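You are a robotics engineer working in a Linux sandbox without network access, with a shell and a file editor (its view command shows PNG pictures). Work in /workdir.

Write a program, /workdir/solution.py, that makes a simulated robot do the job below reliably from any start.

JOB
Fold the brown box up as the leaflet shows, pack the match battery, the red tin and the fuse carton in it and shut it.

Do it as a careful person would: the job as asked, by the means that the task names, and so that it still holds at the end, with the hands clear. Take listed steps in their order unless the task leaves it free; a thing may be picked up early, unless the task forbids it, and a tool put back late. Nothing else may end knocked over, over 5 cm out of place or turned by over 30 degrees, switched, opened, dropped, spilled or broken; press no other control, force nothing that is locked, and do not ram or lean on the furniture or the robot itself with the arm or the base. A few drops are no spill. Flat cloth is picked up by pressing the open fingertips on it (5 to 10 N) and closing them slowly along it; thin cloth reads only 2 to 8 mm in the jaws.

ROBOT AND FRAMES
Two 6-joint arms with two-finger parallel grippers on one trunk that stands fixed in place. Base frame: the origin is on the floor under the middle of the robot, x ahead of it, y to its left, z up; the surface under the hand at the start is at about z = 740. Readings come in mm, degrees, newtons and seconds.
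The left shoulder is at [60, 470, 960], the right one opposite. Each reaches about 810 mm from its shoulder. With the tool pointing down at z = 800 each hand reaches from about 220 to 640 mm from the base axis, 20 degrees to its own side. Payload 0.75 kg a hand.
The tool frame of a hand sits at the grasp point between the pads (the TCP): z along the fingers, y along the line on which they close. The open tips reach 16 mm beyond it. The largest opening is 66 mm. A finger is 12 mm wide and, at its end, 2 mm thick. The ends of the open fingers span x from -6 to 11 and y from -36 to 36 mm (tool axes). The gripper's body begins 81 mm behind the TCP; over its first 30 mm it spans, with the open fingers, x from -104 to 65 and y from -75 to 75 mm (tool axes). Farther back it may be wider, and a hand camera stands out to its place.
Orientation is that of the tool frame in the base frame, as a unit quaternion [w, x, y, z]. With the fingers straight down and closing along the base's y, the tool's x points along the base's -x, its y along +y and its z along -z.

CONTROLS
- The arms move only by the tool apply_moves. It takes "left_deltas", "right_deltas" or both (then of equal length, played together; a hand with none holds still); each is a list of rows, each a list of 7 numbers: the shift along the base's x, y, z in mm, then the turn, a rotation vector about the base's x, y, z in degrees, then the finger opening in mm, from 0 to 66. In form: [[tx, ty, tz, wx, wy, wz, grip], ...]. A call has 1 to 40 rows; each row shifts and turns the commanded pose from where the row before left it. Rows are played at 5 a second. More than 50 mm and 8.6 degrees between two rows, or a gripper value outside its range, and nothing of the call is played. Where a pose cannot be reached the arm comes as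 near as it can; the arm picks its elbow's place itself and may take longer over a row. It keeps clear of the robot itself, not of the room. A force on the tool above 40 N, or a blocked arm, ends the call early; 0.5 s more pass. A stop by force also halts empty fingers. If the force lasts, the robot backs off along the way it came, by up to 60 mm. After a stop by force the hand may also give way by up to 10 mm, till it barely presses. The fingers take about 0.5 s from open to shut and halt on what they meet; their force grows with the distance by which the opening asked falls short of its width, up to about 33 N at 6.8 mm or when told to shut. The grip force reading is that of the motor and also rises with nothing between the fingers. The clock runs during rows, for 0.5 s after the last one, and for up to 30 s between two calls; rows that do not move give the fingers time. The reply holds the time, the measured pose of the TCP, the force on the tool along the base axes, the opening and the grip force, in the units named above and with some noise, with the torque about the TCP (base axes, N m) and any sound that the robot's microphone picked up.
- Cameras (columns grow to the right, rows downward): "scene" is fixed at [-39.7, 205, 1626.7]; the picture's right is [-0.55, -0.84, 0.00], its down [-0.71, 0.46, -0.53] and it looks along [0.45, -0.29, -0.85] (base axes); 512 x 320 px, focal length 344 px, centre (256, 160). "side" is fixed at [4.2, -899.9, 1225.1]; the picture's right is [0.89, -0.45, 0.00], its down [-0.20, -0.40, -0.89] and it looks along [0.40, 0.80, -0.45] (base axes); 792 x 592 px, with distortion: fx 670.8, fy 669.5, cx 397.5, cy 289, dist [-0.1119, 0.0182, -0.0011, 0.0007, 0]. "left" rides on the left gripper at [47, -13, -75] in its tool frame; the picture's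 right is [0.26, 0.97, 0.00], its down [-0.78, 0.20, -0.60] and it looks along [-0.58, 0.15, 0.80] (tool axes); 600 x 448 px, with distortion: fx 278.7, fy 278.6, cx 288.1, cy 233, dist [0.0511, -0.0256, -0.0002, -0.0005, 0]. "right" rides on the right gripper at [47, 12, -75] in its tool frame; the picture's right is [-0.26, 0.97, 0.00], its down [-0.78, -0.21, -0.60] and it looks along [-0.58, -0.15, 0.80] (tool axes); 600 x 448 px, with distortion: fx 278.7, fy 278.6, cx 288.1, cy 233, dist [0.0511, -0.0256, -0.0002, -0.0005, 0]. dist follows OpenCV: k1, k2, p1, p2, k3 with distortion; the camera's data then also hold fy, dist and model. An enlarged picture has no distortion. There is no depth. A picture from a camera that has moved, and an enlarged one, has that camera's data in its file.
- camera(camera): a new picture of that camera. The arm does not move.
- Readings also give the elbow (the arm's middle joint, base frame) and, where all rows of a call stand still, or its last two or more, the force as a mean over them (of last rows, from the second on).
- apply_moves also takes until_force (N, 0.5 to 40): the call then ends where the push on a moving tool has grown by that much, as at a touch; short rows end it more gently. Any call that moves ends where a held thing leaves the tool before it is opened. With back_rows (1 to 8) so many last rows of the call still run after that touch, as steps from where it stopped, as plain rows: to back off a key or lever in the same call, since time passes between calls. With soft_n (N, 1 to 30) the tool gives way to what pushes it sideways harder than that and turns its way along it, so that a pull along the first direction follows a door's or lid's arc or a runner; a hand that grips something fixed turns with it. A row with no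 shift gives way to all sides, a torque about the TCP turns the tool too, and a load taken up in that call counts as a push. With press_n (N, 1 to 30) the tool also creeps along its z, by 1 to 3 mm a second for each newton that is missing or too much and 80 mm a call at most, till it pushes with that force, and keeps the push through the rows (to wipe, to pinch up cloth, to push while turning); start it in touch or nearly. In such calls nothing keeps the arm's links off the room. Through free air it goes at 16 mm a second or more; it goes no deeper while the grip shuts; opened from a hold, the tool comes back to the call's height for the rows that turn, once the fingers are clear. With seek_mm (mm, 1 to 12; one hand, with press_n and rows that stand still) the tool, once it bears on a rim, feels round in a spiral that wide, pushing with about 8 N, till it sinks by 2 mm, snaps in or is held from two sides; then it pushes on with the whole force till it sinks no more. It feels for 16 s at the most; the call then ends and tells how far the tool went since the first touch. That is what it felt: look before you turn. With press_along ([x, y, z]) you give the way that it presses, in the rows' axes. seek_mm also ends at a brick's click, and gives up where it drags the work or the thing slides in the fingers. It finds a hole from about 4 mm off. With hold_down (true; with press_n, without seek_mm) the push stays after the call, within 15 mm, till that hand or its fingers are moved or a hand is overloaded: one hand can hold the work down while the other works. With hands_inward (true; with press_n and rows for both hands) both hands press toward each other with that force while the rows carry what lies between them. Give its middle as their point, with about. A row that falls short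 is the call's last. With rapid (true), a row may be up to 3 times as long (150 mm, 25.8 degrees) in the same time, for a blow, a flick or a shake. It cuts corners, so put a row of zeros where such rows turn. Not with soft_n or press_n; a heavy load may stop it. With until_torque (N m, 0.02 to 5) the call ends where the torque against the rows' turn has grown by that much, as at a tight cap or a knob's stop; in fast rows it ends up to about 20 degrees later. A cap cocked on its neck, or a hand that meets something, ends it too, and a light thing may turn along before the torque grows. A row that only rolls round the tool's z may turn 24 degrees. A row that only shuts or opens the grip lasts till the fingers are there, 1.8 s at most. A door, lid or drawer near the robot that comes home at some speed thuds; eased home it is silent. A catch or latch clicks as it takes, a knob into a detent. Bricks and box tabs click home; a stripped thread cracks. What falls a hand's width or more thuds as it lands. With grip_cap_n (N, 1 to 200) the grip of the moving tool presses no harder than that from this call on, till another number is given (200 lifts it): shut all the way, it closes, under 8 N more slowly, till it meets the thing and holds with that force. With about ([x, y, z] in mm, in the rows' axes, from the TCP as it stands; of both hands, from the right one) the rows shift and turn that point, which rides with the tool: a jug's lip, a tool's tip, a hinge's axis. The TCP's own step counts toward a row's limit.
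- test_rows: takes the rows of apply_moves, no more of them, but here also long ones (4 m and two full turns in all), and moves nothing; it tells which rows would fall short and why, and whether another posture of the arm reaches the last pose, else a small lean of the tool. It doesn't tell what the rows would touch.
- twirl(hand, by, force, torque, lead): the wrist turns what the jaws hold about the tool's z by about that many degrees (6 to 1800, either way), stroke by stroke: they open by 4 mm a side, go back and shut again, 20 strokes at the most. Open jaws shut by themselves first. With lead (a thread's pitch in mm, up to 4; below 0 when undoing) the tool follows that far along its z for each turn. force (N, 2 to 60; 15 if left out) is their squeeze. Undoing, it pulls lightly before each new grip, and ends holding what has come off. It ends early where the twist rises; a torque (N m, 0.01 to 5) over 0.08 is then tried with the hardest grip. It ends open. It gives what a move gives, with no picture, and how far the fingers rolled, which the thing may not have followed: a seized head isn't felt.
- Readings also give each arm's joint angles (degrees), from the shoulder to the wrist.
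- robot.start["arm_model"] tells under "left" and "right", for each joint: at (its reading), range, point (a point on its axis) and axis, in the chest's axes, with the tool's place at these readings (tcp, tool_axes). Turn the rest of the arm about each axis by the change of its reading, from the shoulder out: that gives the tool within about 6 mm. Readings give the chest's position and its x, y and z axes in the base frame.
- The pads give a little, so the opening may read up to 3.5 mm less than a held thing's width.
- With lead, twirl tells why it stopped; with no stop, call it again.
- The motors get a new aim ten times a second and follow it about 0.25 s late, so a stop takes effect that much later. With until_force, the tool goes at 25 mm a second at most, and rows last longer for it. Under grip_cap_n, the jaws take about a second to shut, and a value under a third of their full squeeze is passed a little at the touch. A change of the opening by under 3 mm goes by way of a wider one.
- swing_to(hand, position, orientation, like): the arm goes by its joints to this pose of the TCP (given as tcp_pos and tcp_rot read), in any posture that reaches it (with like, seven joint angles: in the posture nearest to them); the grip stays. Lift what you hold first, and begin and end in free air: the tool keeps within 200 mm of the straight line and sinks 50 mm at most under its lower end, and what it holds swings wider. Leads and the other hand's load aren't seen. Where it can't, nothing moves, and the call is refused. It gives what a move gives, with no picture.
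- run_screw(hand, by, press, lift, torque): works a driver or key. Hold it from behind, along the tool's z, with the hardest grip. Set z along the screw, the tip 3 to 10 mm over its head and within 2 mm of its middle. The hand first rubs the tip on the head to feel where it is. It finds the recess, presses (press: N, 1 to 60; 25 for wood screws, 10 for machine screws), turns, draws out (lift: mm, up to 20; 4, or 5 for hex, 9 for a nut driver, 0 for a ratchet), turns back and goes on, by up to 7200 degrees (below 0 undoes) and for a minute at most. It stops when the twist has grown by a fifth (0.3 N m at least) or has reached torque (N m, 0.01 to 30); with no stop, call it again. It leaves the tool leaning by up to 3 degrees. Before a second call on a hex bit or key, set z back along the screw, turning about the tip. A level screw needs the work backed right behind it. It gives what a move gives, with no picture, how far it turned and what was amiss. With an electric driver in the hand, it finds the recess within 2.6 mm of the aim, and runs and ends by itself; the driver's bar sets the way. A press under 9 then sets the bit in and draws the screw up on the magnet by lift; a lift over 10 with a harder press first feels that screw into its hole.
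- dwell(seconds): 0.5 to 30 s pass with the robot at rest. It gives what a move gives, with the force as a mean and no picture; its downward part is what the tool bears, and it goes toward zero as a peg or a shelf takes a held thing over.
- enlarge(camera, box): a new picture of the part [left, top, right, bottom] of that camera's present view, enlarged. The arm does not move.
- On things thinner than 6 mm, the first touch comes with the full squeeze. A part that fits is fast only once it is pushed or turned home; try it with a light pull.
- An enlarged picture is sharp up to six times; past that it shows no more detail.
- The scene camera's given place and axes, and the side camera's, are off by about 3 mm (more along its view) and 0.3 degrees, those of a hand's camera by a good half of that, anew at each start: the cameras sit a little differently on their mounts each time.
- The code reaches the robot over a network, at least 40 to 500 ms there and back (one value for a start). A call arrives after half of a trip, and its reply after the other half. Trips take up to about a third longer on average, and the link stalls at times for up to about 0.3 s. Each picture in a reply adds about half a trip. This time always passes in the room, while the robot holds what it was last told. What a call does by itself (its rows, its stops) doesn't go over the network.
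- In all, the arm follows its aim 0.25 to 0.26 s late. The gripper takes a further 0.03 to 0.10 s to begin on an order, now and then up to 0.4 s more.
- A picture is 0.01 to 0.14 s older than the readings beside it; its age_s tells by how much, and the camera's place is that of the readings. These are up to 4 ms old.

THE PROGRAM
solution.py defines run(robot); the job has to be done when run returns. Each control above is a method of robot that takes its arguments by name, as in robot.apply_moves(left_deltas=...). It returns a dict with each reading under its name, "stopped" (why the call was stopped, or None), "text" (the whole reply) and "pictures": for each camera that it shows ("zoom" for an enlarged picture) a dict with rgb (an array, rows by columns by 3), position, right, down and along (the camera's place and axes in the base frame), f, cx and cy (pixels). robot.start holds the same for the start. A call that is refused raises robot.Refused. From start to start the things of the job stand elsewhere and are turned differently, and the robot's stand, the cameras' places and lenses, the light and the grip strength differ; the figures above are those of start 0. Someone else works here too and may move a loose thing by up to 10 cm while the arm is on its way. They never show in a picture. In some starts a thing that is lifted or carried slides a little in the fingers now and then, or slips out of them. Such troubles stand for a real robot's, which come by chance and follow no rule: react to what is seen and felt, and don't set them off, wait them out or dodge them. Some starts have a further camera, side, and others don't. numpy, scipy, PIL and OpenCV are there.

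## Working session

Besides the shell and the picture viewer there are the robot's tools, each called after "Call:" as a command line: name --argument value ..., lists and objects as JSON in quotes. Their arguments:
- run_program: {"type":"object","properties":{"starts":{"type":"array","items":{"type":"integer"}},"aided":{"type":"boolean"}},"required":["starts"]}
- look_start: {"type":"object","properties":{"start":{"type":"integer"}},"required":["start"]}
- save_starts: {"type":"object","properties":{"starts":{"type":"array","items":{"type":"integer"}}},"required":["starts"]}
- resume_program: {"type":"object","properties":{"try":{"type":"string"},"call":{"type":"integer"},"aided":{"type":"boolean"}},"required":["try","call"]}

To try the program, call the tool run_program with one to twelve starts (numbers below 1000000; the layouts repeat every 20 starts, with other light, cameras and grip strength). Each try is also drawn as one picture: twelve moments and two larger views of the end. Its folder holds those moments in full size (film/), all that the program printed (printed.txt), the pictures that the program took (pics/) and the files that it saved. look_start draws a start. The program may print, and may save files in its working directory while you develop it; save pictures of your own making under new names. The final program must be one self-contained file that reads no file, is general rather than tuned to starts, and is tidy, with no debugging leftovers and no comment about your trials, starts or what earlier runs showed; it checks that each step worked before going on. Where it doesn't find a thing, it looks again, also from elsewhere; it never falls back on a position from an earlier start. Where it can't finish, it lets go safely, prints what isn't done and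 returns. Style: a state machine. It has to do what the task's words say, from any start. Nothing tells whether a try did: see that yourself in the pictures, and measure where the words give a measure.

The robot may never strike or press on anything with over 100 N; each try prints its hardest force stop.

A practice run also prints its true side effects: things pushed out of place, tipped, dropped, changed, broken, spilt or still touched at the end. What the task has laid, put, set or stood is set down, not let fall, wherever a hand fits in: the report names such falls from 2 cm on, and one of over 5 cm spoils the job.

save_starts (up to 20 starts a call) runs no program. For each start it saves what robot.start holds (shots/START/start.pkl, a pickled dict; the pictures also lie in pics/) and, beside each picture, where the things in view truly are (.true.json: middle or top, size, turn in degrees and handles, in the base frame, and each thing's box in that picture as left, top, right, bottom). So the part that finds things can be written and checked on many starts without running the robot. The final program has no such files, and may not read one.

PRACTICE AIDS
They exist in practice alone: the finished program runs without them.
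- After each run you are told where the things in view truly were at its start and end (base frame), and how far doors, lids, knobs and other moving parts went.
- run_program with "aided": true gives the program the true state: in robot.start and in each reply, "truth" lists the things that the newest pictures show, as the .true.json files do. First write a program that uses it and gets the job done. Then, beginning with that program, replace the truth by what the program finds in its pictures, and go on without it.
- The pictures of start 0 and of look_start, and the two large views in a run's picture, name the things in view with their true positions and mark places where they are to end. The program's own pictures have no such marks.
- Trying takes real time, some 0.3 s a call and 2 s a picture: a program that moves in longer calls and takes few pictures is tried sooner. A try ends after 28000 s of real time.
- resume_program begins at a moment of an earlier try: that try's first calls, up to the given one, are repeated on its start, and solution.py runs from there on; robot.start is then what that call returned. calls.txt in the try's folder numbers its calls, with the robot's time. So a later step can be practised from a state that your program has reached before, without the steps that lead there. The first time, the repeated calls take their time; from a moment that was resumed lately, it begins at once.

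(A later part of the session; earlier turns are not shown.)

```bash
cd /workdir; cat dev/core0.py dev/model0.py dev/arm1.py
```

```text
import numpy as np, cv2, pickle, time
from scipy.spatial.transform import Rotation as Rot
np.set_printoptions(precision=1, suppress=True, linewidth=200)
def unit(v):
    v=np.asarray(v,float); return v/np.linalg.norm(v)
def quat(q): return Rot.from_quat([q[1],q[2],q[3],q[0]]).as_matrix()
def rotvec(R): return Rot.from_matrix(R).as_rotvec()
def rot(v): return Rot.from_rotvec(v).as_matrix()
def frame(z,x):
    z=unit(z); x=unit(np.asarray(x,float)-z*np.dot(x,z)); return np.column_stack([x,np.cross(z,x),z])
def tilted(az,tilt,xaz):
    """tool pointing down, leaning by tilt toward azimuth az; xaz: azimuth of the tool's x before leaning"""
    a,t,b=np.radians([az,tilt,xaz])
    return rot(t*np.array([np.sin(a),-np.cos(a),0]))@frame([0,0,-1],[np.cos(b),np.sin(b),0])
def proj(p,P):
    d=P-p['position']; z=d@p['along']; x=d@p['right']/z; y=d@p['down']/z
    if 'dist' in p:
        k1,k2,p1,p2,k3=p['dist']; r=x*x+y*y; g=1+k1*r+k2*r*r+k3*r**3
        x,y=x*g+2*p1*x*y+p2*(r+2*x*x), y*g+p1*(r+2*y*y)+2*p2*x*y
    return np.stack([p['f']*x+p['cx'],p.get('fy',p['f'])*y+p['cy']],-1)
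def mirror(poly): return [(-u,v) for u,v in poly[::-1]]
def both(half): return half+mirror(half)
SIDE=[(101.5,-83),(152,-83),(152,83),(101.5,83)]
FEAR=[(104.5,83),(150,83),(150,124),(140.3,143.5),(104.5,143.5)]
BEAR=[(104.5,-83),(104.5,-141),(140.3,-141),(150,-121.5),(150,-83)]
WING=[(97,-295),(139.3,-277.5),(139.3,-190.5),(131,-174),(124,-162),(114,-151),(104,-144.5),(97,-143.5)]
PANELS={ # name: parent, pivot, axis, outline
 'base':(None,None,None,both([(101.5,-86.5),(101.5,86.5)])),
 'side+':('base',(101.5,0),(0,-1),SIDE),'side-':('base',(-101.5,0),(0,1),mirror(SIDE)),
 'fear+':('side+',(0,83),(1,0),FEAR),'fear-':('side-',(0,83),(1,0),mirror(FEAR)),
 'bear+':('side+',(0,-83),(-1,0),BEAR),'bear-':('side-',(0,-83),(-1,0),mirror(BEAR)),
 'front':('base',(0,86.5),(1,0),both([(102.5,86.5),(102.5,137.5)])),
 'top':('front',(0,137.5),(1,0),both([(98.5,137.5),(98.5,144.4)])),
 'inner':('top',(0,144.4),(1,0),both([(98.5,144.4),(95.7,194),(73.5,194),(71.5,197.3),(41,197.3),(39,194)])),
 'back':('base',(0,-86.5),(-1,0),both([(101.5,-137.6),(101.5,-86.5)])),
 'lid':('back',(0,-137.6),(-1,0),both([(97,-301),(97,-137.6)])),
 'wing+':('lid',(97,0),(0,-1),WING),'wing-':('lid',(-97,0),(0,1),mirror(WING)),
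 'flap':('lid',(0,-301),(-1,0),both([(80,-344),(91.5,-301)])),
}
TRUE={'left side':'side+','right side':'side-','left front ear':'fear+','right front ear':'fear-','left back ear':'bear+','right back ear':'bear-','front wall':'front','wall top':'top','inner wall':'inner','back wall':'back','lid':'lid','left lid wing':'wing+','right lid wing':'wing-','lid flap':'flap'}
def angles(r):
    return {TRUE[t['name'][10:]]:t['now'] for t in r['truth'] if t['name'][10:] in TRUE}
def box_truth(r):
    T={t['name']:t for t in r['truth']}
    b=T['brown box']; return np.array(b['centre']),(b['yaw']%360)-180,b['tilt']
JOINTS=[0,1,3,4,5,6]
def Rz(a): c,s=np.cos(a),np.sin(a); return np.array([[c,-s,0],[s,c,0],[0,0,1]])
def Ry(a): c,s=np.cos(a),np.sin(a); return np.array([[c,0,s],[0,1,0],[-s,0,c]])
RANGE=np.array([[-175,175],[-104,70],[2,178],[-175,175],[-105,126],[-175,175.]])
SLACK=np.array([.15,.65,.42,.2,.3,.22])
STIFF=np.array([90,330,300,35,150,10.])
TIP=np.array([2.5,0,16.])
Z=np.array([0,0,1.])
class Arm:
    def __init__(s,name):
        s.name=name; s.sg=1 if name=='right' else -1; s.sh=np.array([60,-470.*s.sg,960]); s.off=np.zeros(6)
    def chain(s,q):
        a=np.radians(q); R1=Rz(s.sg*a[0]); e=s.sh+R1@Ry(a[1])@[59.55,0,300]; R3=R1@Ry(a[1]+a[2]); w=e+R3[:,2]*300
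        R4=R3@Rz(s.sg*a[3]); R=R4@Ry(a[4])@Rz(s.sg*a[5])
        return w+200*R[:,2],R,np.array([s.sh,s.sh,e,w,w,w]),np.array([s.sg*Z,R1[:,1],R1[:,1],s.sg*R3[:,2],R4[:,1],s.sg*R[:,2]])
    def fk(s,q): return s.chain(q)[:2]
    def give(s,q,P,F,T=np.zeros(3)):
        _,_,o,ax=s.chain(q); return np.degrees((ax*(np.cross((P-o)/1000,F)+T)).sum(1)/STIFF)
    def ik(s,p,R,near=None):
        d=p-200*R[:,2]-s.sh; a1=np.arctan2(d[1],d[0]); r=np.hypot(d[0],d[1]); D=np.linalg.norm(d); U=np.hypot(59.55,300); k=np.arctan2(59.55,300)
        c=(D*D-U*U-300**2)/(2*U*300)
        if c>1: return None
        b=np.arccos(max(c,-1)); a2=np.arctan2(r,d[2])-np.arctan2(300*np.sin(b),U+300*np.cos(b))-k; a3=b+k
        M=(Rz(a1)@Ry(a2+a3)).T@R
        a5=np.arccos(np.clip(M[2,2],-1,1)); a4=np.arctan2(M[1,2],M[0,2]); a6=np.arctan2(M[2,1],-M[2,0])
        q=np.degrees([s.sg*a1,a2,a3,s.sg*a4,a5,s.sg*a6])
        if near is not None:
            q2=q*[1,1,1,1,-1,1]+[0,0,0,180,0,180]
            for x in(q,q2): x[[3,5]]=near[[3,5]]+(x[[3,5]]-near[[3,5]]+180)%360-180
            if abs(q2-near).sum()<abs(q-near).sum(): q=q2
        return q
class Way:
    """a goal: tool point pt at p, orientation R, opening grip, pushing with F (N) at the tool point fpt and twisting with T (N m)"""
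    def __init__(s,p=None,R=None,grip=None,F=(0,0,0),T=(0,0,0),pt=TIP,fpt=None,n=1):
        s.p,s.R,s.grip,s.F,s.T,s.pt,s.n=p,R,grip,np.array(F,float),np.array(T,float),np.array(pt,float),n; s.fpt=s.pt if fpt is None else np.array(fpt,float)
class Hand(Arm):
    def __init__(s,bot,name):
        Arm.__init__(s,name); s.bot=bot; s.grip=min(66,s.gap); s.qc=s.q; s.ff=np.zeros(6); s.lead=np.zeros(6); s.run=np.zeros(6); s.qa=s.q; s.loaded=False
    gap=property(lambda s:s.bot.r[s.name+'_finger_gap'])
    squeeze=property(lambda s:s.bot.r[s.name+'_gripper_force'])
    force=property(lambda s:np.array(s.bot.r[s.name+'_force']))
    torque=property(lambda s:np.array(s.bot.r[s.name+'_torque']))
    @property
    def q(s):
        r=s.bot.r; q=np.array(r[s.name+'_joint angles'])[JOINTS]; return q
    def pose(s):
        r=s.bot.r; q=s.q; p0,R0=s.fk(q); p1,R1=s.fk(q+s.off); return np.array(r[s.name+'_tcp_pos'])+p1-p0,R1@R0.T@quat(r[s.name+'_tcp_rot'])
    def at(s,pt=TIP): p,R=s.pose(); return p+R@pt
    def rows(s,ways,step=30,dstep=6,slack=True):
        rows=[]; cp,cR=s.fk(s.qc); s.run=np.zeros(6)
        for w in ways:
            p0,R0=s.fk(s.qa+s.off); p0=p0+R0@w.pt; p=p0 if w.p is None else np.asarray(w.p,float); R=R0 if w.R is None else w.R
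            g0=s.grip; g1=g0 if w.grip is None else w.grip
            v=rotvec(R@R0.T); n=int(max(w.n,np.ceil(np.linalg.norm(p-p0)/step),np.ceil(np.degrees(np.linalg.norm(v))/dstep))); ff0=s.ff
            for i in range(1,n+1):
                Ri=rot(v*i/n)@R0; pi=p0+(p-p0)*i/n-Ri@w.pt; q=s.ik(pi,Ri,s.qa+s.off)
                assert q is not None,('reach',s.name,pi)
                ff=ff0+(s.give(q,pi+Ri@w.fpt,w.F,w.T)-ff0)*i/n; q=q-s.off
                if np.any(q<RANGE[:,0]) or np.any(q>RANGE[:,1]): s.bot.say('RANGE',s.name,q)
                d=q+ff-s.qa-s.ff; s.run=np.where(s.run*d<0,d,s.run+d); s.lead=np.clip(s.lead+8*d,np.minimum(-SLACK,s.lead*.7),np.maximum(SLACK,s.lead*.7)) if slack else s.lead*(n-i)/(n-i+1); s.qa,s.ff=q,ff; s.qc=q+ff+s.lead
                np_,nR=s.fk(s.qc); dp=np_-cp; dw=np.degrees(rotvec(nR@cR.T)); k=int(max(1,np.ceil(np.linalg.norm(dp)/49),np.ceil(np.linalg.norm(dw)/8.5)))
                rows+=[[*map(float,dp/k),*map(float,dw/k),float(g1)]]*k; cp,cR=np_,nR
            s.grip=g1
        return rows
    def measured(s):
        q=s.ik(*s.pose(),s.q+s.off); return s.q if q is None else q-s.off
    def strain(s): return s.give(s.q,s.fk(s.q)[0],-s.force,-s.torque)
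    def resync(s,stopped):
        q=s.measured(); guess=np.where(abs(s.run)>3*SLACK,SLACK*np.sign(s.run),np.clip(s.qc-q,-SLACK,SLACK))
        s.lead=s.strain() if stopped else guess+[.3,1,1,.5,1,.3]*(s.strain()-guess)
        s.qa=q; s.ff=np.zeros(6); s.qc=q+s.lead
    def bear(s,*ways,**kw):
        """rows for a tool that bears on something: the command is reckoned anew from the force"""
        s.qa=s.measured(); s.ff=s.strain(); s.lead=np.zeros(6); s.qc=s.qa+s.ff; return s.push(*ways,**kw)
    def go(s,*ways,free=True,step=30,dstep=6,slack=True,**kw):
        s.bot.play({s:s.rows(ways,step,dstep,slack)},**kw)
        if s.bot.r['stopped'] or free: s.resync(s.bot.r['stopped'])
        return s.bot.r
    def push(s,*ways,slack=False,**kw): return s.go(*ways,free=False,slack=slack,**kw)
    def fine(s,p,R=None,grip=None,pt=TIP,tol=1.2):
        R=s.fk(s.qa+s.off)[1] if R is None else R
        for i in range(4):
            s.go(Way(p,R,grip,pt=pt)); e=s.at(pt)-p
            if np.linalg.norm(e)<tol: break
        s.bot.say('     fine',i+1,e)
class Bot:
    def __init__(s,robot,offs=None):
        s.robot=robot; s.r=robot.start; s.log=[]; s.out=open('dbg.txt','w'); s.n=0
        s.L,s.R=Hand(s,'left'),Hand(s,'right')
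        for h in(s.L,s.R):
            if offs: h.off=np.array(offs[h.name])
            h.resync(True)
    def say(s,*a): print(*a,file=s.out,flush=True)
    def play(s,rows,**kw):
        n=max(map(len,rows.values()))
        rows={h:r+[[0.]*6+[r[-1][6]]]*(n-len(r)) for h,r in rows.items()}
        for i in range(0,n,40):
            s.call(**{h.name+'_deltas':r[i:i+40] for h,r in rows.items()},**kw)
            if s.r['stopped']: break
    def call(s,**kw):
        s.r=s.robot.apply_moves(**kw); s.n+=1
        extra=[l for l in s.r['text'].split('\n') if not l.startswith(('left_','right_','chest','clock','left joints','right joints'))]
        if extra: s.say('   >>',' | '.join(extra))
    def shot(s,cam):
        r=s.robot.camera(camera=cam); s.n+=1; s.log.append(dict(cam=cam,reading={k:v for k,v in s.r.items() if k not in('pictures','text')},reply=r)); return r
    def zoom(s,P,cam='side',w=110):
        x,y=proj(PICS[cam],np.asarray(P,float)); s.n+=1
        return s.robot.enlarge(camera=cam,box=[int(x-w),int(y-w*.75),int(x+w),int(y+w*.75)])
    def save(s): pickle.dump(dict(start=s.robot.start,log=s.log),open('log.pkl','wb'))
```

```bash
cd /workdir; cat dev/exp1.py dev/prim.py dev/e14.py
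```

```text
ALLOFFS={15:dict(right=[-0.1,0.26,0.07,0.8,-0.28,-4.22],left=[-0.98,-0.03,-0.54,1.35,2.42,2.3]),18:dict(right=[2.33,-0.4,1.36,-3.08,-4.39,1.56],left=[0.64,0.54,-0.61,-2.61,0.58,-1.19])}
class X(Bot):
    def __init__(s,robot,start):
        global PICS
        PICS=pickle.load(open(f'/workdir/shots/{start}/start.pkl','rb'))['pictures']
        Bot.__init__(s,robot,ALLOFFS[start]); s.z0=738.1; s.sync()
    def sync(s):
        s.c,yaw,_=box_truth(s.r); s.c[2]=s.z0; s.Rb=Rz(np.radians(yaw))
    def W(s,u,v,w): return s.c+s.Rb@[u,v,w]
    def B(s,P): return s.Rb.T@(P-s.c)
    def D(s,*d): return s.Rb@np.array(d,float)
    def state(s):
        t=box_truth(s.r); return ' '.join(f'{k}:{v}' for k,v in angles(s.r).items() if abs(v)>.5)+f' | {t[0]} {t[1]:.1f} {t[2]}'
    def rep(s,tag,h,pt=TIP):
        s.say(s.n,s.r['clock'],tag,s.B(h.at(pt)),'F',s.Rb.T@h.force,'gap',h.gap,h.squeeze,s.state())
def drag(b,h,to,yaw,at=(0,0),lean=(0,0,180)):
    b.sync(); R=b.Rb@tilted(*lean); h.go(Way(b.W(*at,60),R,66)); h.fine(b.W(*at,8)); F=-10*Z
    h.push(Way(b.W(*at,3)),Way(F=F,n=2)); Rn=Rz(np.radians(yaw)); p=np.r_[to,b.z0]+Rn@[*at,3]; d=unit(p-b.W(*at,3))
    h.push(Way(p,Rn@tilted(*lean),F=F+3*d),Way(F=F),step=12,dstep=3); h.go(Way(),Way(p+50*Z)); b.sync(); b.rep('dragged',h)
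def on_arc(t): t=np.radians(t); return np.cos(t),np.sin(t)
class Fold:
    """one-handed folding of a flap whose parent lies flat on the table; H: point of the crease on the card's top"""
    def __init__(s,b,h,H,n,L,xdir,name):
        s.b,s.h,s.H,s.n,s.L,s.name=b,h,np.array(H),unit(n),L,name; s.e=np.cross(Z,s.n); s.R0=frame(-Z,s.e*np.sign(s.e@xdir)); s.sg=np.sign(s.R0[:,1]@s.n)
    def R(s,phi): return rot(-s.e*np.radians(phi))@s.R0
    def inner(s,g): return np.array([2.5,-s.sg*(g/2+2),16])
    def outer(s,g): return np.array([2.5,s.sg*g/2,16])
    def phi(s): z=s.h.pose()[1][:,2]; return np.degrees(np.arctan2(z@s.n,-z[2]))
    def share(s): return -(s.h.torque@s.e)/max(s.h.force[2],5)/(s.h.gap/2000)*-1
    def rep(s,t):
        b,h=s.b,s.h; g=h.gap; c,yaw,_=box_truth(b.r); Rb=Rz(np.radians(yaw)); Hn=np.r_[c[:2],b.z0]+Rb@s.Hb; M=np.array([s.n,s.e,Z])
        b.say(b.n,b.r['clock'],t,'in',M@(h.at(s.inner(g))-Hn),'out',M@(h.at(s.outer(g))-Hn),'phi %.1f'%s.phi(),'F',M@h.force,'T %.2f'%(h.torque@s.e),'g',g,h.squeeze,s.name,angles(b.r).get(s.name),c[:2],round(yaw,1))
    def lean(s,phi,P,drag=0,M=0,g=None,grip=None,n=1,mid=False,**kw):
        h=s.h; p=h.at(s.inner(h.gap)); pt=s.inner(h.gap if g is None else g)
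        h.bear(Way(p,s.R(phi),grip if g is None else g,F=-P*Z-drag*s.n,T=-M*s.e,pt=pt,fpt=TIP*[1,1,1]+[0,pt[1]*.4,0] if mid else None,n=n),dstep=kw.pop('dstep',2.),**kw)
    def land(s,start):
        h=s.h; reach=s.L*np.cos(np.radians(start)); g=min(66,reach+10); phi=-np.degrees(3/g)-.4; p=s.H+(reach+6)*s.n-3*Z
        h.go(Way(p+75*Z,s.R(phi),g,pt=s.outer(g))); h.fine(p+7*Z,s.R(phi),pt=s.outer(g))
        h.push(Way(p,pt=s.outer(g)),Way(F=-20*Z,n=2)); s.lean(phi,24,mid=True); s.rep('press')
        for i in range(8):
            if s.share()>.3: break
            phi+=.35; s.lean(phi,24,mid=True); s.rep('level %.2f'%s.share())
        return phi
    def raise_flap(s,rest=0.):
        h=s.h; level=s.land(rest)
        for cycle in range(4):
            first=rest<8; P=27 if first else 22 if rest<30 else 10
            s.lean(level,P,grip=0,grip_cap_n=14 if rest<30 else 20); s.rep('close')
            if h.gap<12: return h.gap>.8
            g0=h.gap
            steps=[(5,14,6,1.5),(14,22,11,1),(22,22,11,1),(32,17,6,2),(44,15,3,2)] if first else [(24,14,3,2.5),(47,14,0,2.5)]
            for t,cap,drag,rate in steps:
                s.lean(t,max(P,18),drag=drag,M=.4,grip_cap_n=cap,dstep=rate); s.rep('roll')
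                if h.gap<g0-12 or h.squeeze<4: return False
            rest=max(rest,.6*(rest+t-level-12.5)); s.b.say('rest est',rest); g=min(66,h.gap+7)
            s.lean(s.phi()*.55,14,dstep=4); s.lean(s.phi(),14,g=g,grip_cap_n=200,n=2)
            level=-1; s.lean(level,14,dstep=4); s.rep('reseat')
        return False
    def crease(s,hold=6):
        h=s.h; p=h.at(); h.push(Way(p,grip=12),grip_cap_n=200); p=p+6*Z; h.push(Way(p,s.R(0)),Way(grip=0,n=2),slack=True); s.rep('deep')
        foot=h.at()-6*Z
        def on(t): c,sn=on_arc(t); return foot+6*(c*s.n+sn*Z)
        h.push(*[Way(on(90+t),s.R(t),F=-3*Z,T=-.3*s.e) for t in(12,24,36,47)],dstep=4,slack=True); s.b.r=s.b.robot.dwell(seconds=hold); s.rep('over')
        h.push(*[Way(on(90+t),s.R(t)) for t in(30,15,0)],slack=True); s.rep('back')
    def release(s):
        h=s.h; p=h.at(); h.push(Way(grip=36,n=2),slack=True); h.go(Way(p+70*Z)); s.rep('rest')
def flap(b,h,name,xdir=(0,-1,0),along=0):
    b.sync(); sg=1 if name[-1]=='+' else -1
    Hb,n,L={'side':((sg*101.5,along,3),(sg,0,0),50.5),'wing':((sg*97,-225+along,3),(sg,0,0),42.3),'flap':((along,-301,3),(0,-1,0),43)}[name[:4]]
    f=Fold(b,h,b.W(*Hb),b.D(*n),L,np.array(xdir,float),name); f.Hb=np.array(Hb,float); return f
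def carry(b,h,to,yaw):
    b.sync(); p,R=h.pose(); Rn=Rz(np.radians(yaw))@b.Rb.T; h.push(Way(np.r_[to,b.z0]+Rn@(p-b.c),Rn@R,pt=(0,0,0)),step=15,dstep=3,slack=True); b.sync()
def ear(b,h,su,sv,xdir=None,top=140,hold=5):
    b.sync(); C=b.W(su*101.5,sv*83,3); out,fwd=b.D(su,0,0),b.D(0,sv,0); name=('f' if sv>0 else 'b')+'ear'+'+-'[su<0]
    def on(e,r): c,sn=on_arc(e); return C+r*(c*fwd-sn*out)
    A=on(top+4,31)
    def tool(P,x):
        d=unit(P-A); t=np.radians(5); z=-Z*np.cos(t)+d*np.sin(t); return frame(z,np.cross(Z,d)*x)
    P0=C+20*fwd+17*out; x=np.sign(np.cross(Z,unit(on(70,30)-A))@xdir); R=tool(P0,x); sg=np.sign(R[:,1]@(P0-A))
    def anchor(g): return np.array([2.5,-sg*g/2,16])
    def rep(t):
        c=b.c,b.Rb; b.sync(); b.say(b.n,b.r['clock'],t,b.B(h.at(anchor(h.gap))),b.B(h.at(anchor(-h.gap))),'F',b.Rb.T@h.force,'g',h.gap,h.squeeze,b.state()); b.c,b.Rb=c
    g=min(66,np.linalg.norm(P0-A)); h.go(Way(A+75*Z,R,g,pt=anchor(g))); h.fine(A+58*Z,R,pt=anchor(g)); h.go(Way(A+7*Z,R,pt=anchor(g))); rep('above')
    h.push(Way(A,R,pt=anchor(g)),Way(F=-16*Z,pt=anchor(g),n=2)); rep('press')
    def sweep(es):
        nonlocal g
        p=h.at(anchor(h.gap)); ways=[]
        for e,r in es:
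            P=on(e,r); d=np.linalg.norm(P-A); g=d if abs(d-g)>3.2 else g
            ways.append(Way(p,tool(P,x),g,F=-16*Z,pt=anchor(g)))
        h.push(*ways,dstep=4); rep('sweep')
    sweep([(-20,24),(0,24),(15,25),(30,26),(45,28)]); sweep([(e,31) for e in range(55,top-15,10)])
    p=h.at(anchor(h.gap)); h.push(Way(p,tool(on(top-5,31),x),0,F=-16*Z,pt=anchor(3),n=3)); b.r=b.robot.dwell(seconds=hold); rep('held'); g=3
    sweep([(e,31) for e in range(top-20,50,-15)]); p=h.at(); h.go(Way(p+3*Z),Way(p+70*Z)); rep('rest')
def run(robot):
    b=X(robot,15); h=b.R
    b.L.go(Way([300,400,1000],tilted(0,0,180))); drag(b,h,(330,-160),-6,(20,0))
    h.go(Way([300,-150,800],tilted(0,0,-90),66))
    p0,R0=h.fk(h.qc)
    for y in(-100,-350):
      for xaz in(-90,-105,0,-180):
        for z in(746,756,776):
            R=tilted(0,0,xaz); w=np.degrees(rotvec(R@R0.T))
            rows=[[*map(float,np.array([250,y,z])-p0),*map(float,w),66.]]+[[-5.,0,0,0,0,0,66.]]*20
            t=robot.test_rows(right_deltas=rows)['text']; b.say(y,xaz,z,[l for l in t.split('\n') if 'row' in l][0][:130])
    f=flap(b,h,'side+')
    if not f.raise_flap(): return
    f.crease(); carry(b,h,(410,-150),0); f.release()
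    f=flap(b,h,'side-')
    if not f.raise_flap(): return
    f.crease(); carry(b,h,(340,-130),0); f.release()
    b.shot('right'); b.zoom(b.W(0,0,30),w=130)
```

View /workdir/start0/pics/000_side.png

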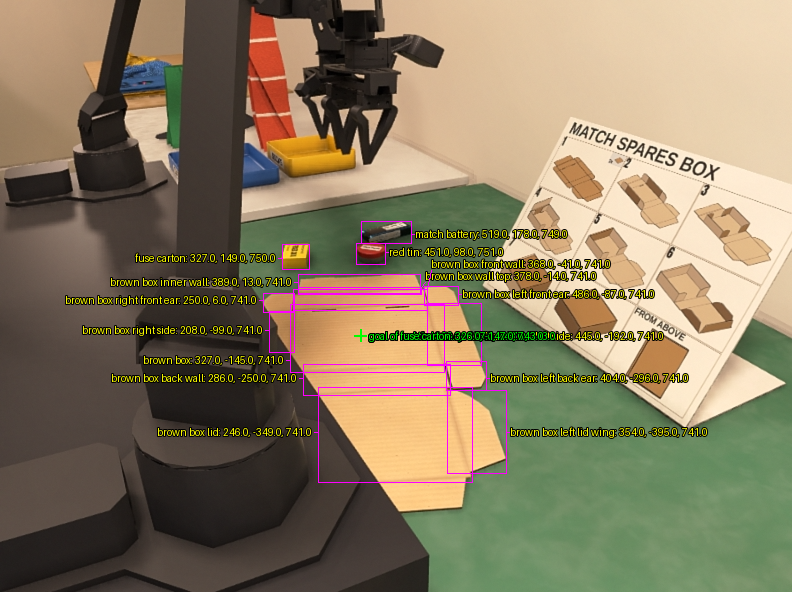

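View /workdir/my/leaf.png

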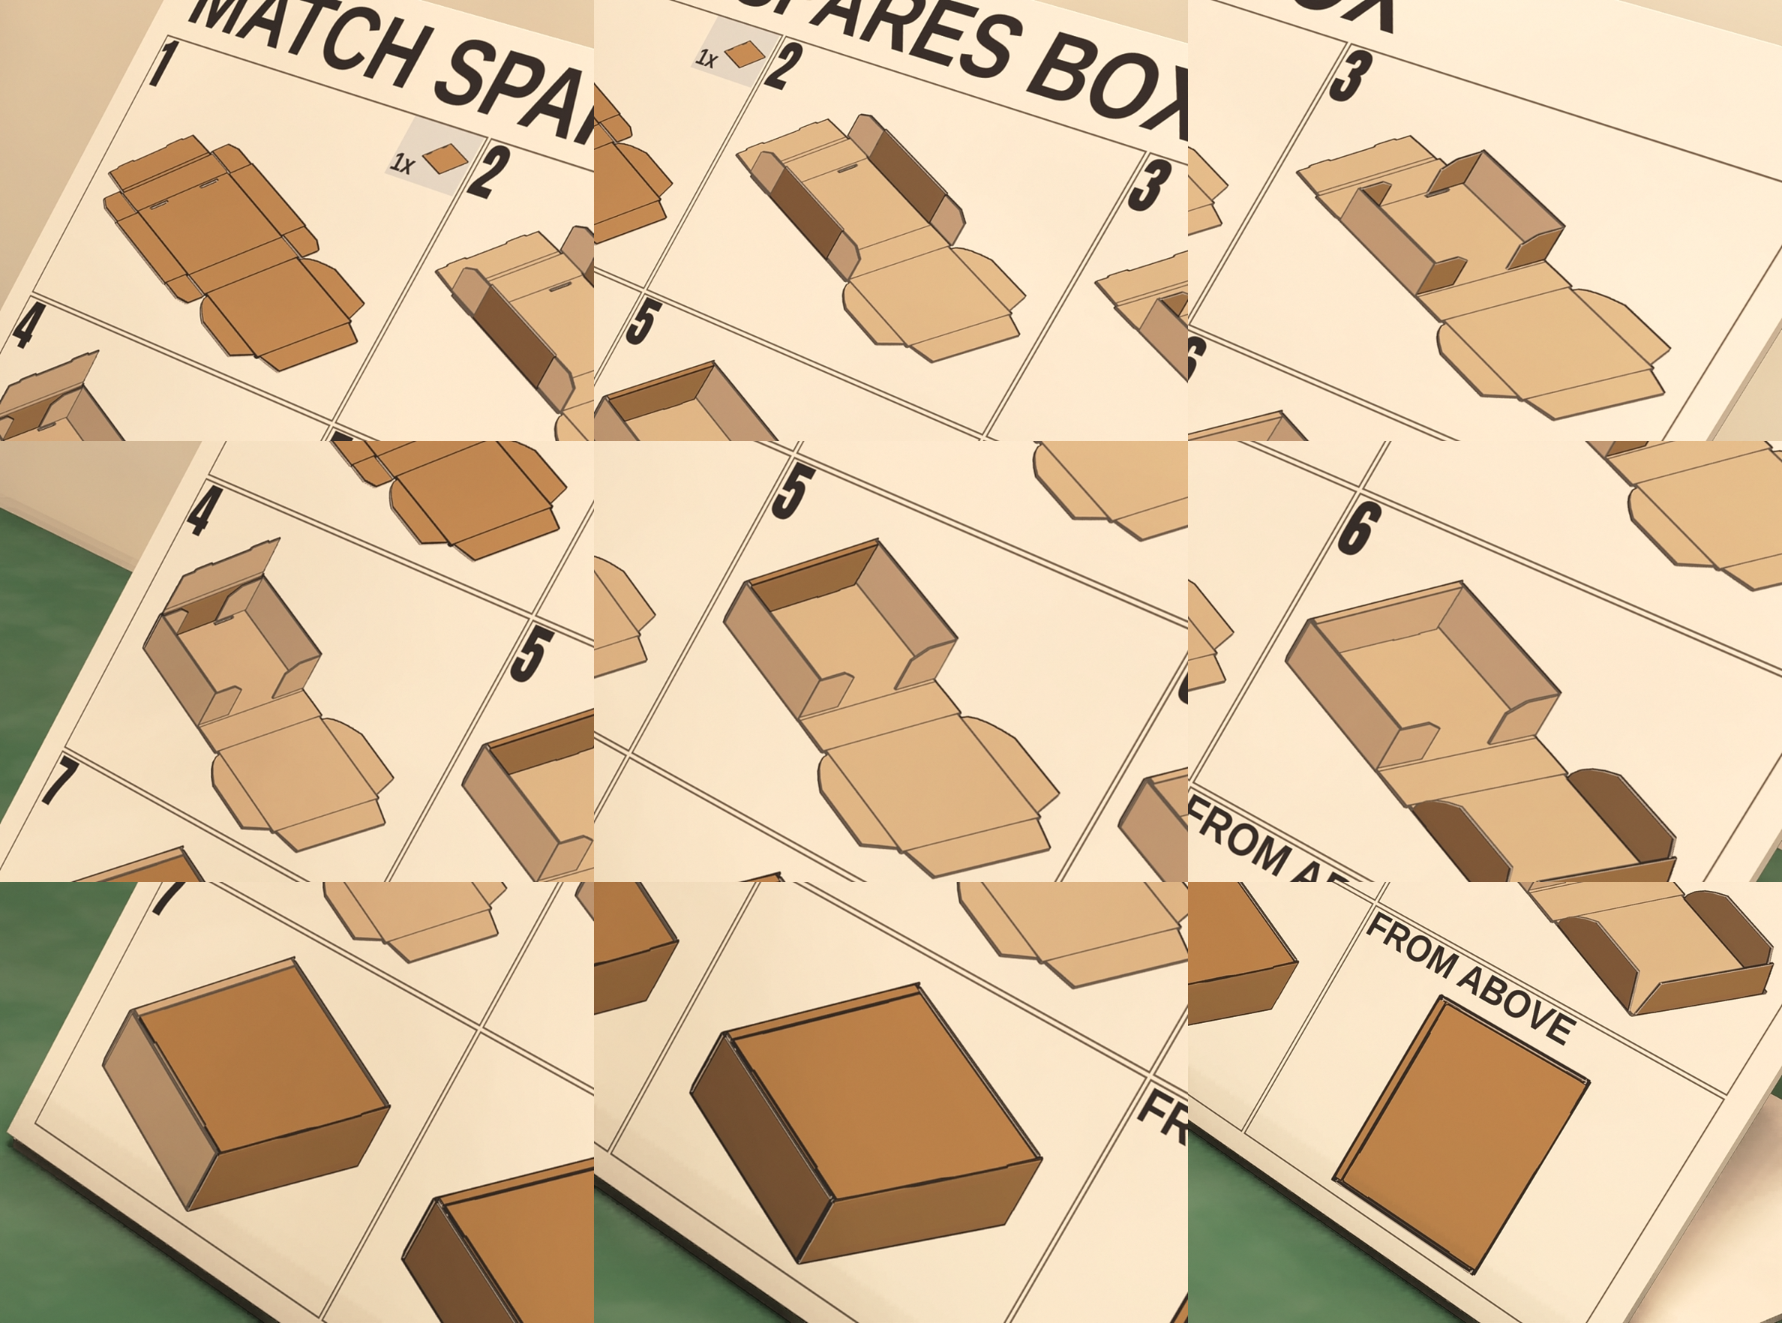

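```bash
cd /workdir; cat runs/030_start15/dbg.txt | grep -v "stops so far" | tail -40; echo; cat runs/023_start15/dbg.txt | grep -v "stops so far" | head -50; cat shots/0/pics/000_side.true.json 2>/dev/null | head -c 3000; ls shots/0 shots/0/*
```

```text
     fine 4 [1.4 3.5 1.5]
9 12.5 dragged [ 44.8 -86.   66.6] F [-0.4  0.1 -4.4] gap 65.9 0.0  | [322. -64. 741.] -8.0 0
-100 -90 746 right hand would fall short: row 2, 3, 4, 5, 6, 7, 8, 9, 10, 11, 12, 13, 14, 15, 16, 17, 18, 19, 20, 21 (row 2: the arm would meet
-100 -90 756 right hand would fall short: row 5, 6, 7, 8, 9, 10, 11, 12, 13, 14, 15, 16, 17, 18, 19, 20, 21 (row 5: the arm would meet the robo
-100 -90 776 right hand would fall short: row 5, 6, 7, 8, 9, 10, 11, 12, 13, 14, 15, 16, 17, 18, 19, 20, 21 (row 5: the arm would meet the robo
-100 -105 746 right hand would fall short: row 2, 3, 4, 5, 6, 7, 8, 9, 10, 11, 12, 13, 14, 15, 16, 17, 18, 19, 20, 21 (row 2: the arm would meet
-100 -105 756 right hand would fall short: row 4, 5, 6, 7, 8, 9, 10, 11, 12, 13, 14, 15, 16, 17, 18, 19, 20, 21 (row 4: the arm would meet the r
-100 -105 776 right hand would fall short: row 4, 5, 6, 7, 8, 9, 10, 11, 12, 13, 14, 15, 16, 17, 18, 19, 20, 21 (row 4: the arm would meet the r
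-100 0 746 right hand would fall short: row 12, 13, 14, 15, 16, 17, 18, 19, 20, 21 (row 12: the arm would meet the robot's body; short by 4.0
-100 0 756 right hand would fall short: row 12, 13, 14, 15, 16, 17, 18, 19, 20, 21 (row 12: the arm would meet the robot's body; short by 4.0
-100 0 776 right hand would fall short: row 13, 14, 15, 16, 17, 18, 19, 20, 21 (row 13: the arm would meet the robot's body; short by 7.0 mm 
-100 -180 746 right hand would fall short: row 4, 5, 6, 7, 8, 9, 10, 11, 12, 13, 14, 15, 16, 17, 18, 19, 20, 21 (row 4: the arm would meet the r
-100 -180 756 right hand would fall short: row 11, 12, 13, 14, 15, 16, 17, 18, 19, 20, 21 (row 11: the arm would meet the robot's body; short by
-100 -180 776 right hand would fall short: row 11, 12, 13, 14, 15, 16, 17, 18, 19, 20, 21 (row 11: the arm would meet the robot's body; short by
-350 -90 746 right hand would fall short: row 1, 2, 3, 4, 5, 6, 7, 8, 9, 10, 11, 12, 13, 14, 15, 16, 17, 18, 19, 20, 21 (row 1: the arm would m
-350 -90 756 right hand would fall short: row 5, 6, 7, 8, 9, 10, 11, 12, 13, 14, 15, 16, 17, 18, 19, 20, 21 (row 5: the arm would meet the robo
-350 -90 776 right hand would fall short: row 5, 6, 7, 8, 9, 10, 11, 12, 13, 14, 15, 16, 17, 18, 19, 20, 21 (row 5: the arm would meet the robo
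-350 -105 746 right hand would fall short: row 1, 2, 3, 4, 5, 6, 7, 8, 9, 10, 11, 12, 13, 14, 15, 16, 17, 18, 19, 20, 21 (row 1: the arm would m
-350 -105 756 right hand would fall short: row 4, 5, 6, 7, 8, 9, 10, 11, 12, 13, 14, 15, 16, 17, 18, 19, 20, 21 (row 4: the arm would meet the r
-350 -105 776 right hand would fall short: row 4, 5, 6, 7, 8, 9, 10, 11, 12, 13, 14, 15, 16, 17, 18, 19, 20, 21 (row 4: the arm would meet the r
-350 0 746 right hand would fall short: row 12, 13, 14, 15, 16, 17, 18, 19, 20, 21 (row 12: the arm would meet the robot's body; short by 4.0
-350 0 756 right hand would fall short: row 12, 13, 14, 15, 16, 17, 18, 19, 20, 21 (row 12: the arm would meet the robot's body; short by 4.0
-350 0 776 right hand would fall short: row 13, 14, 15, 16, 17, 18, 19, 20, 21 (row 13: the arm would meet the robot's body; short by 7.0 mm 
-350 -180 746 right hand would fall short: row 4, 5, 6, 7, 8, 9, 10, 11, 12, 13, 14, 15, 16, 17, 18, 19, 20, 21 (row 4: the arm would meet the r
-350 -180 756 right hand would fall short: row 11, 12, 13, 14, 15, 16, 17, 18, 19, 20, 21 (row 11: the arm would meet the robot's body; short by
-350 -180 776 right hand would fall short: row 11, 12, 13, 14, 15, 16, 17, 18, 19, 20, 21 (row 11: the arm would meet the robot's body; short by
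     fine 4 [4.4 2.9 5.5]
17 27.1 press in [-6.7 -2.7 -0.2] out [56.2 -2.8 -3.4] phi -2.9 F [-7.4 -7.6 20.4] T -0.64 g 60.9 0.1 side+ 0.1 [322. -64.] -8.0
18 28.0 level 0.34 in [-6.3 -2.7 -0.4] out [56.2 -2.9 -3.4] phi -2.8 F [ 0.8 -0.4 23.7] T 0.25 g 60.5 0.1 side+ 0.1 [322. -64.] -8.0
19 29.3 close in [-6.2 -2.8 -0.7] out [49.4 -2.7 -3.4] phi -2.8 F [-1.1  1.5 32.7] T 0.95 g 53.7 13.1 side+ 0.2 [323. -64.] -8.0
20 31.1 roll in [-6.4 -2.7 -0.3] out [49.  -2.5  3.2] phi 3.6 F [ 5.8  0.1 28. ] T 0.95 g 53.5 11.4 side+ 7.1 [323. -64.] -8.0
21 34.0 roll in [-6.5 -2.7 -0. ] out [47.  -2.6 12.7] phi 13.4 F [12.6  4.3 23.4] T 0.74 g 53.0 17.7 side+ 17.5 [323. -64.] -8.0
22 36.5 roll in [ 0.2 -2.9 -0.2] out [13.8 -2.6  5. ] phi 21.1 F [ 3.9  1.9 19.7] T 0.01 g 12.6 0.1 side+ 3.0 [311. -55.] -6.0

1 31.2 close in 91.0 1.2 0.76 out 150.8 1.8 -2.01 phi -2.7 F [-6.1 -5.1 25. ] Tv 0.90 g 59.9 16.3  [ 333. -155.] 0
2 32.7 pull in 91.2 1.4 0.80 out 150.8 1.9 -1.29 phi -2.0 F [ 1.7 -1.1 27.2] Tv 1.12 g 59.6 15.5 side+:0.9 [ 333. -155.] 0
3 34.3 roll in 90.9 0.2 0.91 out 150.5 0.7 3.87 phi 2.8 F [ 4.3  0.6 27.9] Tv 1.17 g 59.7 15.3 side+:6.8 [ 333. -154.] 0
4 36.4 roll in 90.9 0.3 1.20 out 149.1 0.7 10.76 phi 9.3 F [ 8.7  2.7 26.1] Tv 1.10 g 59.0 15.7 side+:14.5 [ 333. -154.] 0
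5 38.6 roll in 90.7 0.2 1.45 out 147.1 0.5 17.01 phi 15.4 F [10.4  4.8 27.7] Tv 0.90 g 58.5 15.4 side+:21.8 [ 333. -154.] 0
6 40.7 roll in 90.6 0.4 1.76 out 144.4 0.7 22.64 phi 21.2 F [12.9  5.1 27.3] Tv 0.66 g 57.7 16.2 side+:28.6 [ 333. -154.] 0
7 42.9 roll in 90.5 1.3 1.64 out 141.4 1.7 27.46 phi 26.9 F [14.3  6.2 28.2] Tv 0.46 g 57.1 15.6 side+:35.2 [ 331. -153.] 0
8 44.6 roll in 95.1 1.4 2.13 out 139.3 1.4 30.23 phi 32.4 F [12.2  3.2 24.8] Tv 0.36 g 52.4 11.7 side+:39.2 [ 326. -151.] 0
9 46.2 roll in 101.8 1.7 2.54 out 138.8 1.6 31.36 phi 37.9 F [ 9.1 -1.7 32. ] Tv 0.37 g 46.9 16.0 side+:40.5 [ 319. -151.] 0
10 47.9 roll in 101.0 1.7 2.75 out 135.0 1.4 35.05 phi 43.5 F [ 9.4  0.9 32.8] Tv 0.32 g 46.9 15.7 side+:46.0 [ 319. -151.] 0
11 49.9 roll in 99.7 0.4 0.82 out 99.7 0.4 0.82 phi 47.8 F [ 7.5  2.8 18.4] Tv -0.43 g 0.0 10.7 side+:19.8 [ 319. -152.] 0
{"time_s": 0.0, "things": [{"name": "brown box", "centre": [327.0, -145.0, 741.0], "size": [203.0, 173.0, 3.0], "yaw": 159.0, "tilt": 0, "foot_top_z": [740.0, 743.0], "box": [290, 304, 444, 372]}, {"name": "match battery", "centre": [519.0, 178.0, 749.0], "size": [34.0, 96.0, 19.0], "yaw": 97.0, "tilt": 0, "foot_top_z": [740.0, 759.0], "box": [361, 221, 411, 243]}, {"name": "brown box inside", "top": [326.0, -147.0, 743.0], "size": [176.0, 136.0], "yaw": 159.0}, {"name": "red tin", "centre": [451.0, 98.0, 751.0], "size": [50.0, 50.0, 22.0], "yaw": 135.0, "tilt": 0, "foot_top_z": [740.0, 761.0], "box": [356, 243, 385, 264]}, {"name": "fuse carton", "centre": [327.0, 149.0, 750.0], "size": [62.0, 42.0, 21.0], "yaw": -114.0, "tilt": 0, "foot_top_z": [740.0, 761.0], "box": [282, 244, 309, 269]}, {"name": "brown box inner wall", "centre": [389.0, 13.0, 741.0], "handles": [[395.0, 29.0, 741.0]], "moves": "turns", "axis": [0.93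, -0.37, 0.0], "pivot": [379.0, -11.0, 741.0], "now": -0.0, "shut_open": [90.0, 0.0], "box": [298, 274, 420, 293]}, {"name": "brown box wall top", "centre": [378.0, -14.0, 741.0], "moves": "turns", "axis": [0.93, -0.37, 0.0], "pivot": [377.0, -17.0, 741.0], "now": -0.0, "shut_open": [90.0, 0.0], "box": [298, 287, 421, 294]}, {"name": "brown box front wall", "centre": [368.0, -41.0, 741.0], "moves": "turns", "axis": [0.93, -0.37, 0.0], "pivot": [358.0, -65.0, 741.0], "now": -0.0, "shut_open": [90.0, 0.0], "box": [293, 289, 427, 310]}, {"name": "brown box right front ear", "centre": [250.0, 6.0, 741.0], "handles": [[262.0, 26.0, 741.0]], "moves": "turns", "axis": [0.93, -0.37, 0.0], "pivot": [238.0, -21.0, 741.0], "now": -0.0, "shut_open": [90.0, 0.0], "box": [263, 293, 294, 312]}, {"name": "brown box left side", "centre": [445.0, -192.0, 741.0], "moves": "turns", "axis": [-0.37, -0.93, 0.0], "pivot": [421.0, -182.0, 741.0], "now": 0.0, "shut_open": [90.0, 0.0], "box": [427, 303, 481, 365]}, {"name": "brown box right side", "centre": [208.0, -99.0, 741.0], "moves": "turns", "axis": [0.37, 0.93, 0.0], "pivot": [232.0, -108.0, 741.0], "now": 0.0, "shut_open": [90.0, 0.0], "box": [269, 311, 294, 352]}, {"name": "brown box back wall", "centre": [286.0, -250.0, 741.0], "moves": "turns", "axis": [-0.93, 0.37, 0.0], "pivot": [295.0, -226.0, 741.0], "now": -0.0, "shut_open": [90.0, 0.0], "box": [303, 364, 450, 395]}, {"name": "brown box left front ear", "centre": [486.0, -87.0, 741.0], "handles": [[485.0, -62.0, 741.0]], "moves": "turns", "axis": [0.93, -0.37, 0.0], "pivot": [476.0, -114.0, 741.0], "now": -0.0, "shut_open": [90.0, 0.0], "box": [424, 286, 458, 305]}, {"name": "brown box left back ear", "centre": [404.0, -296.0, 741.0], "handles": [[386.0, -312.0, 741.0]], "moves":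 "turns", "axis": [-0.93, 0.37, 0.0], "pivot": [415.0, -269.0, 741.0], "now": 0.0, "shut_open": [90.0, 0.0], "box": [446, 361, 486, 390]}, {"name": "brown box lid", "centre": [246.0, -349.0, 741.0], "moves": "turns", "axis": [-0.93, 0.37, 0.0], "pivot": [276.0, -273shots/0/start.pkl

shots/0:
pics
start.pkl

shots/0/pics:
000_left.json
000_left.png
000_left.true.json
000_right.json
000_right.png
000_right.true.json
000_scene.json
000_scene.png
000_scene.true.json
000_side.json
000_side.png
000_side.true.json
```

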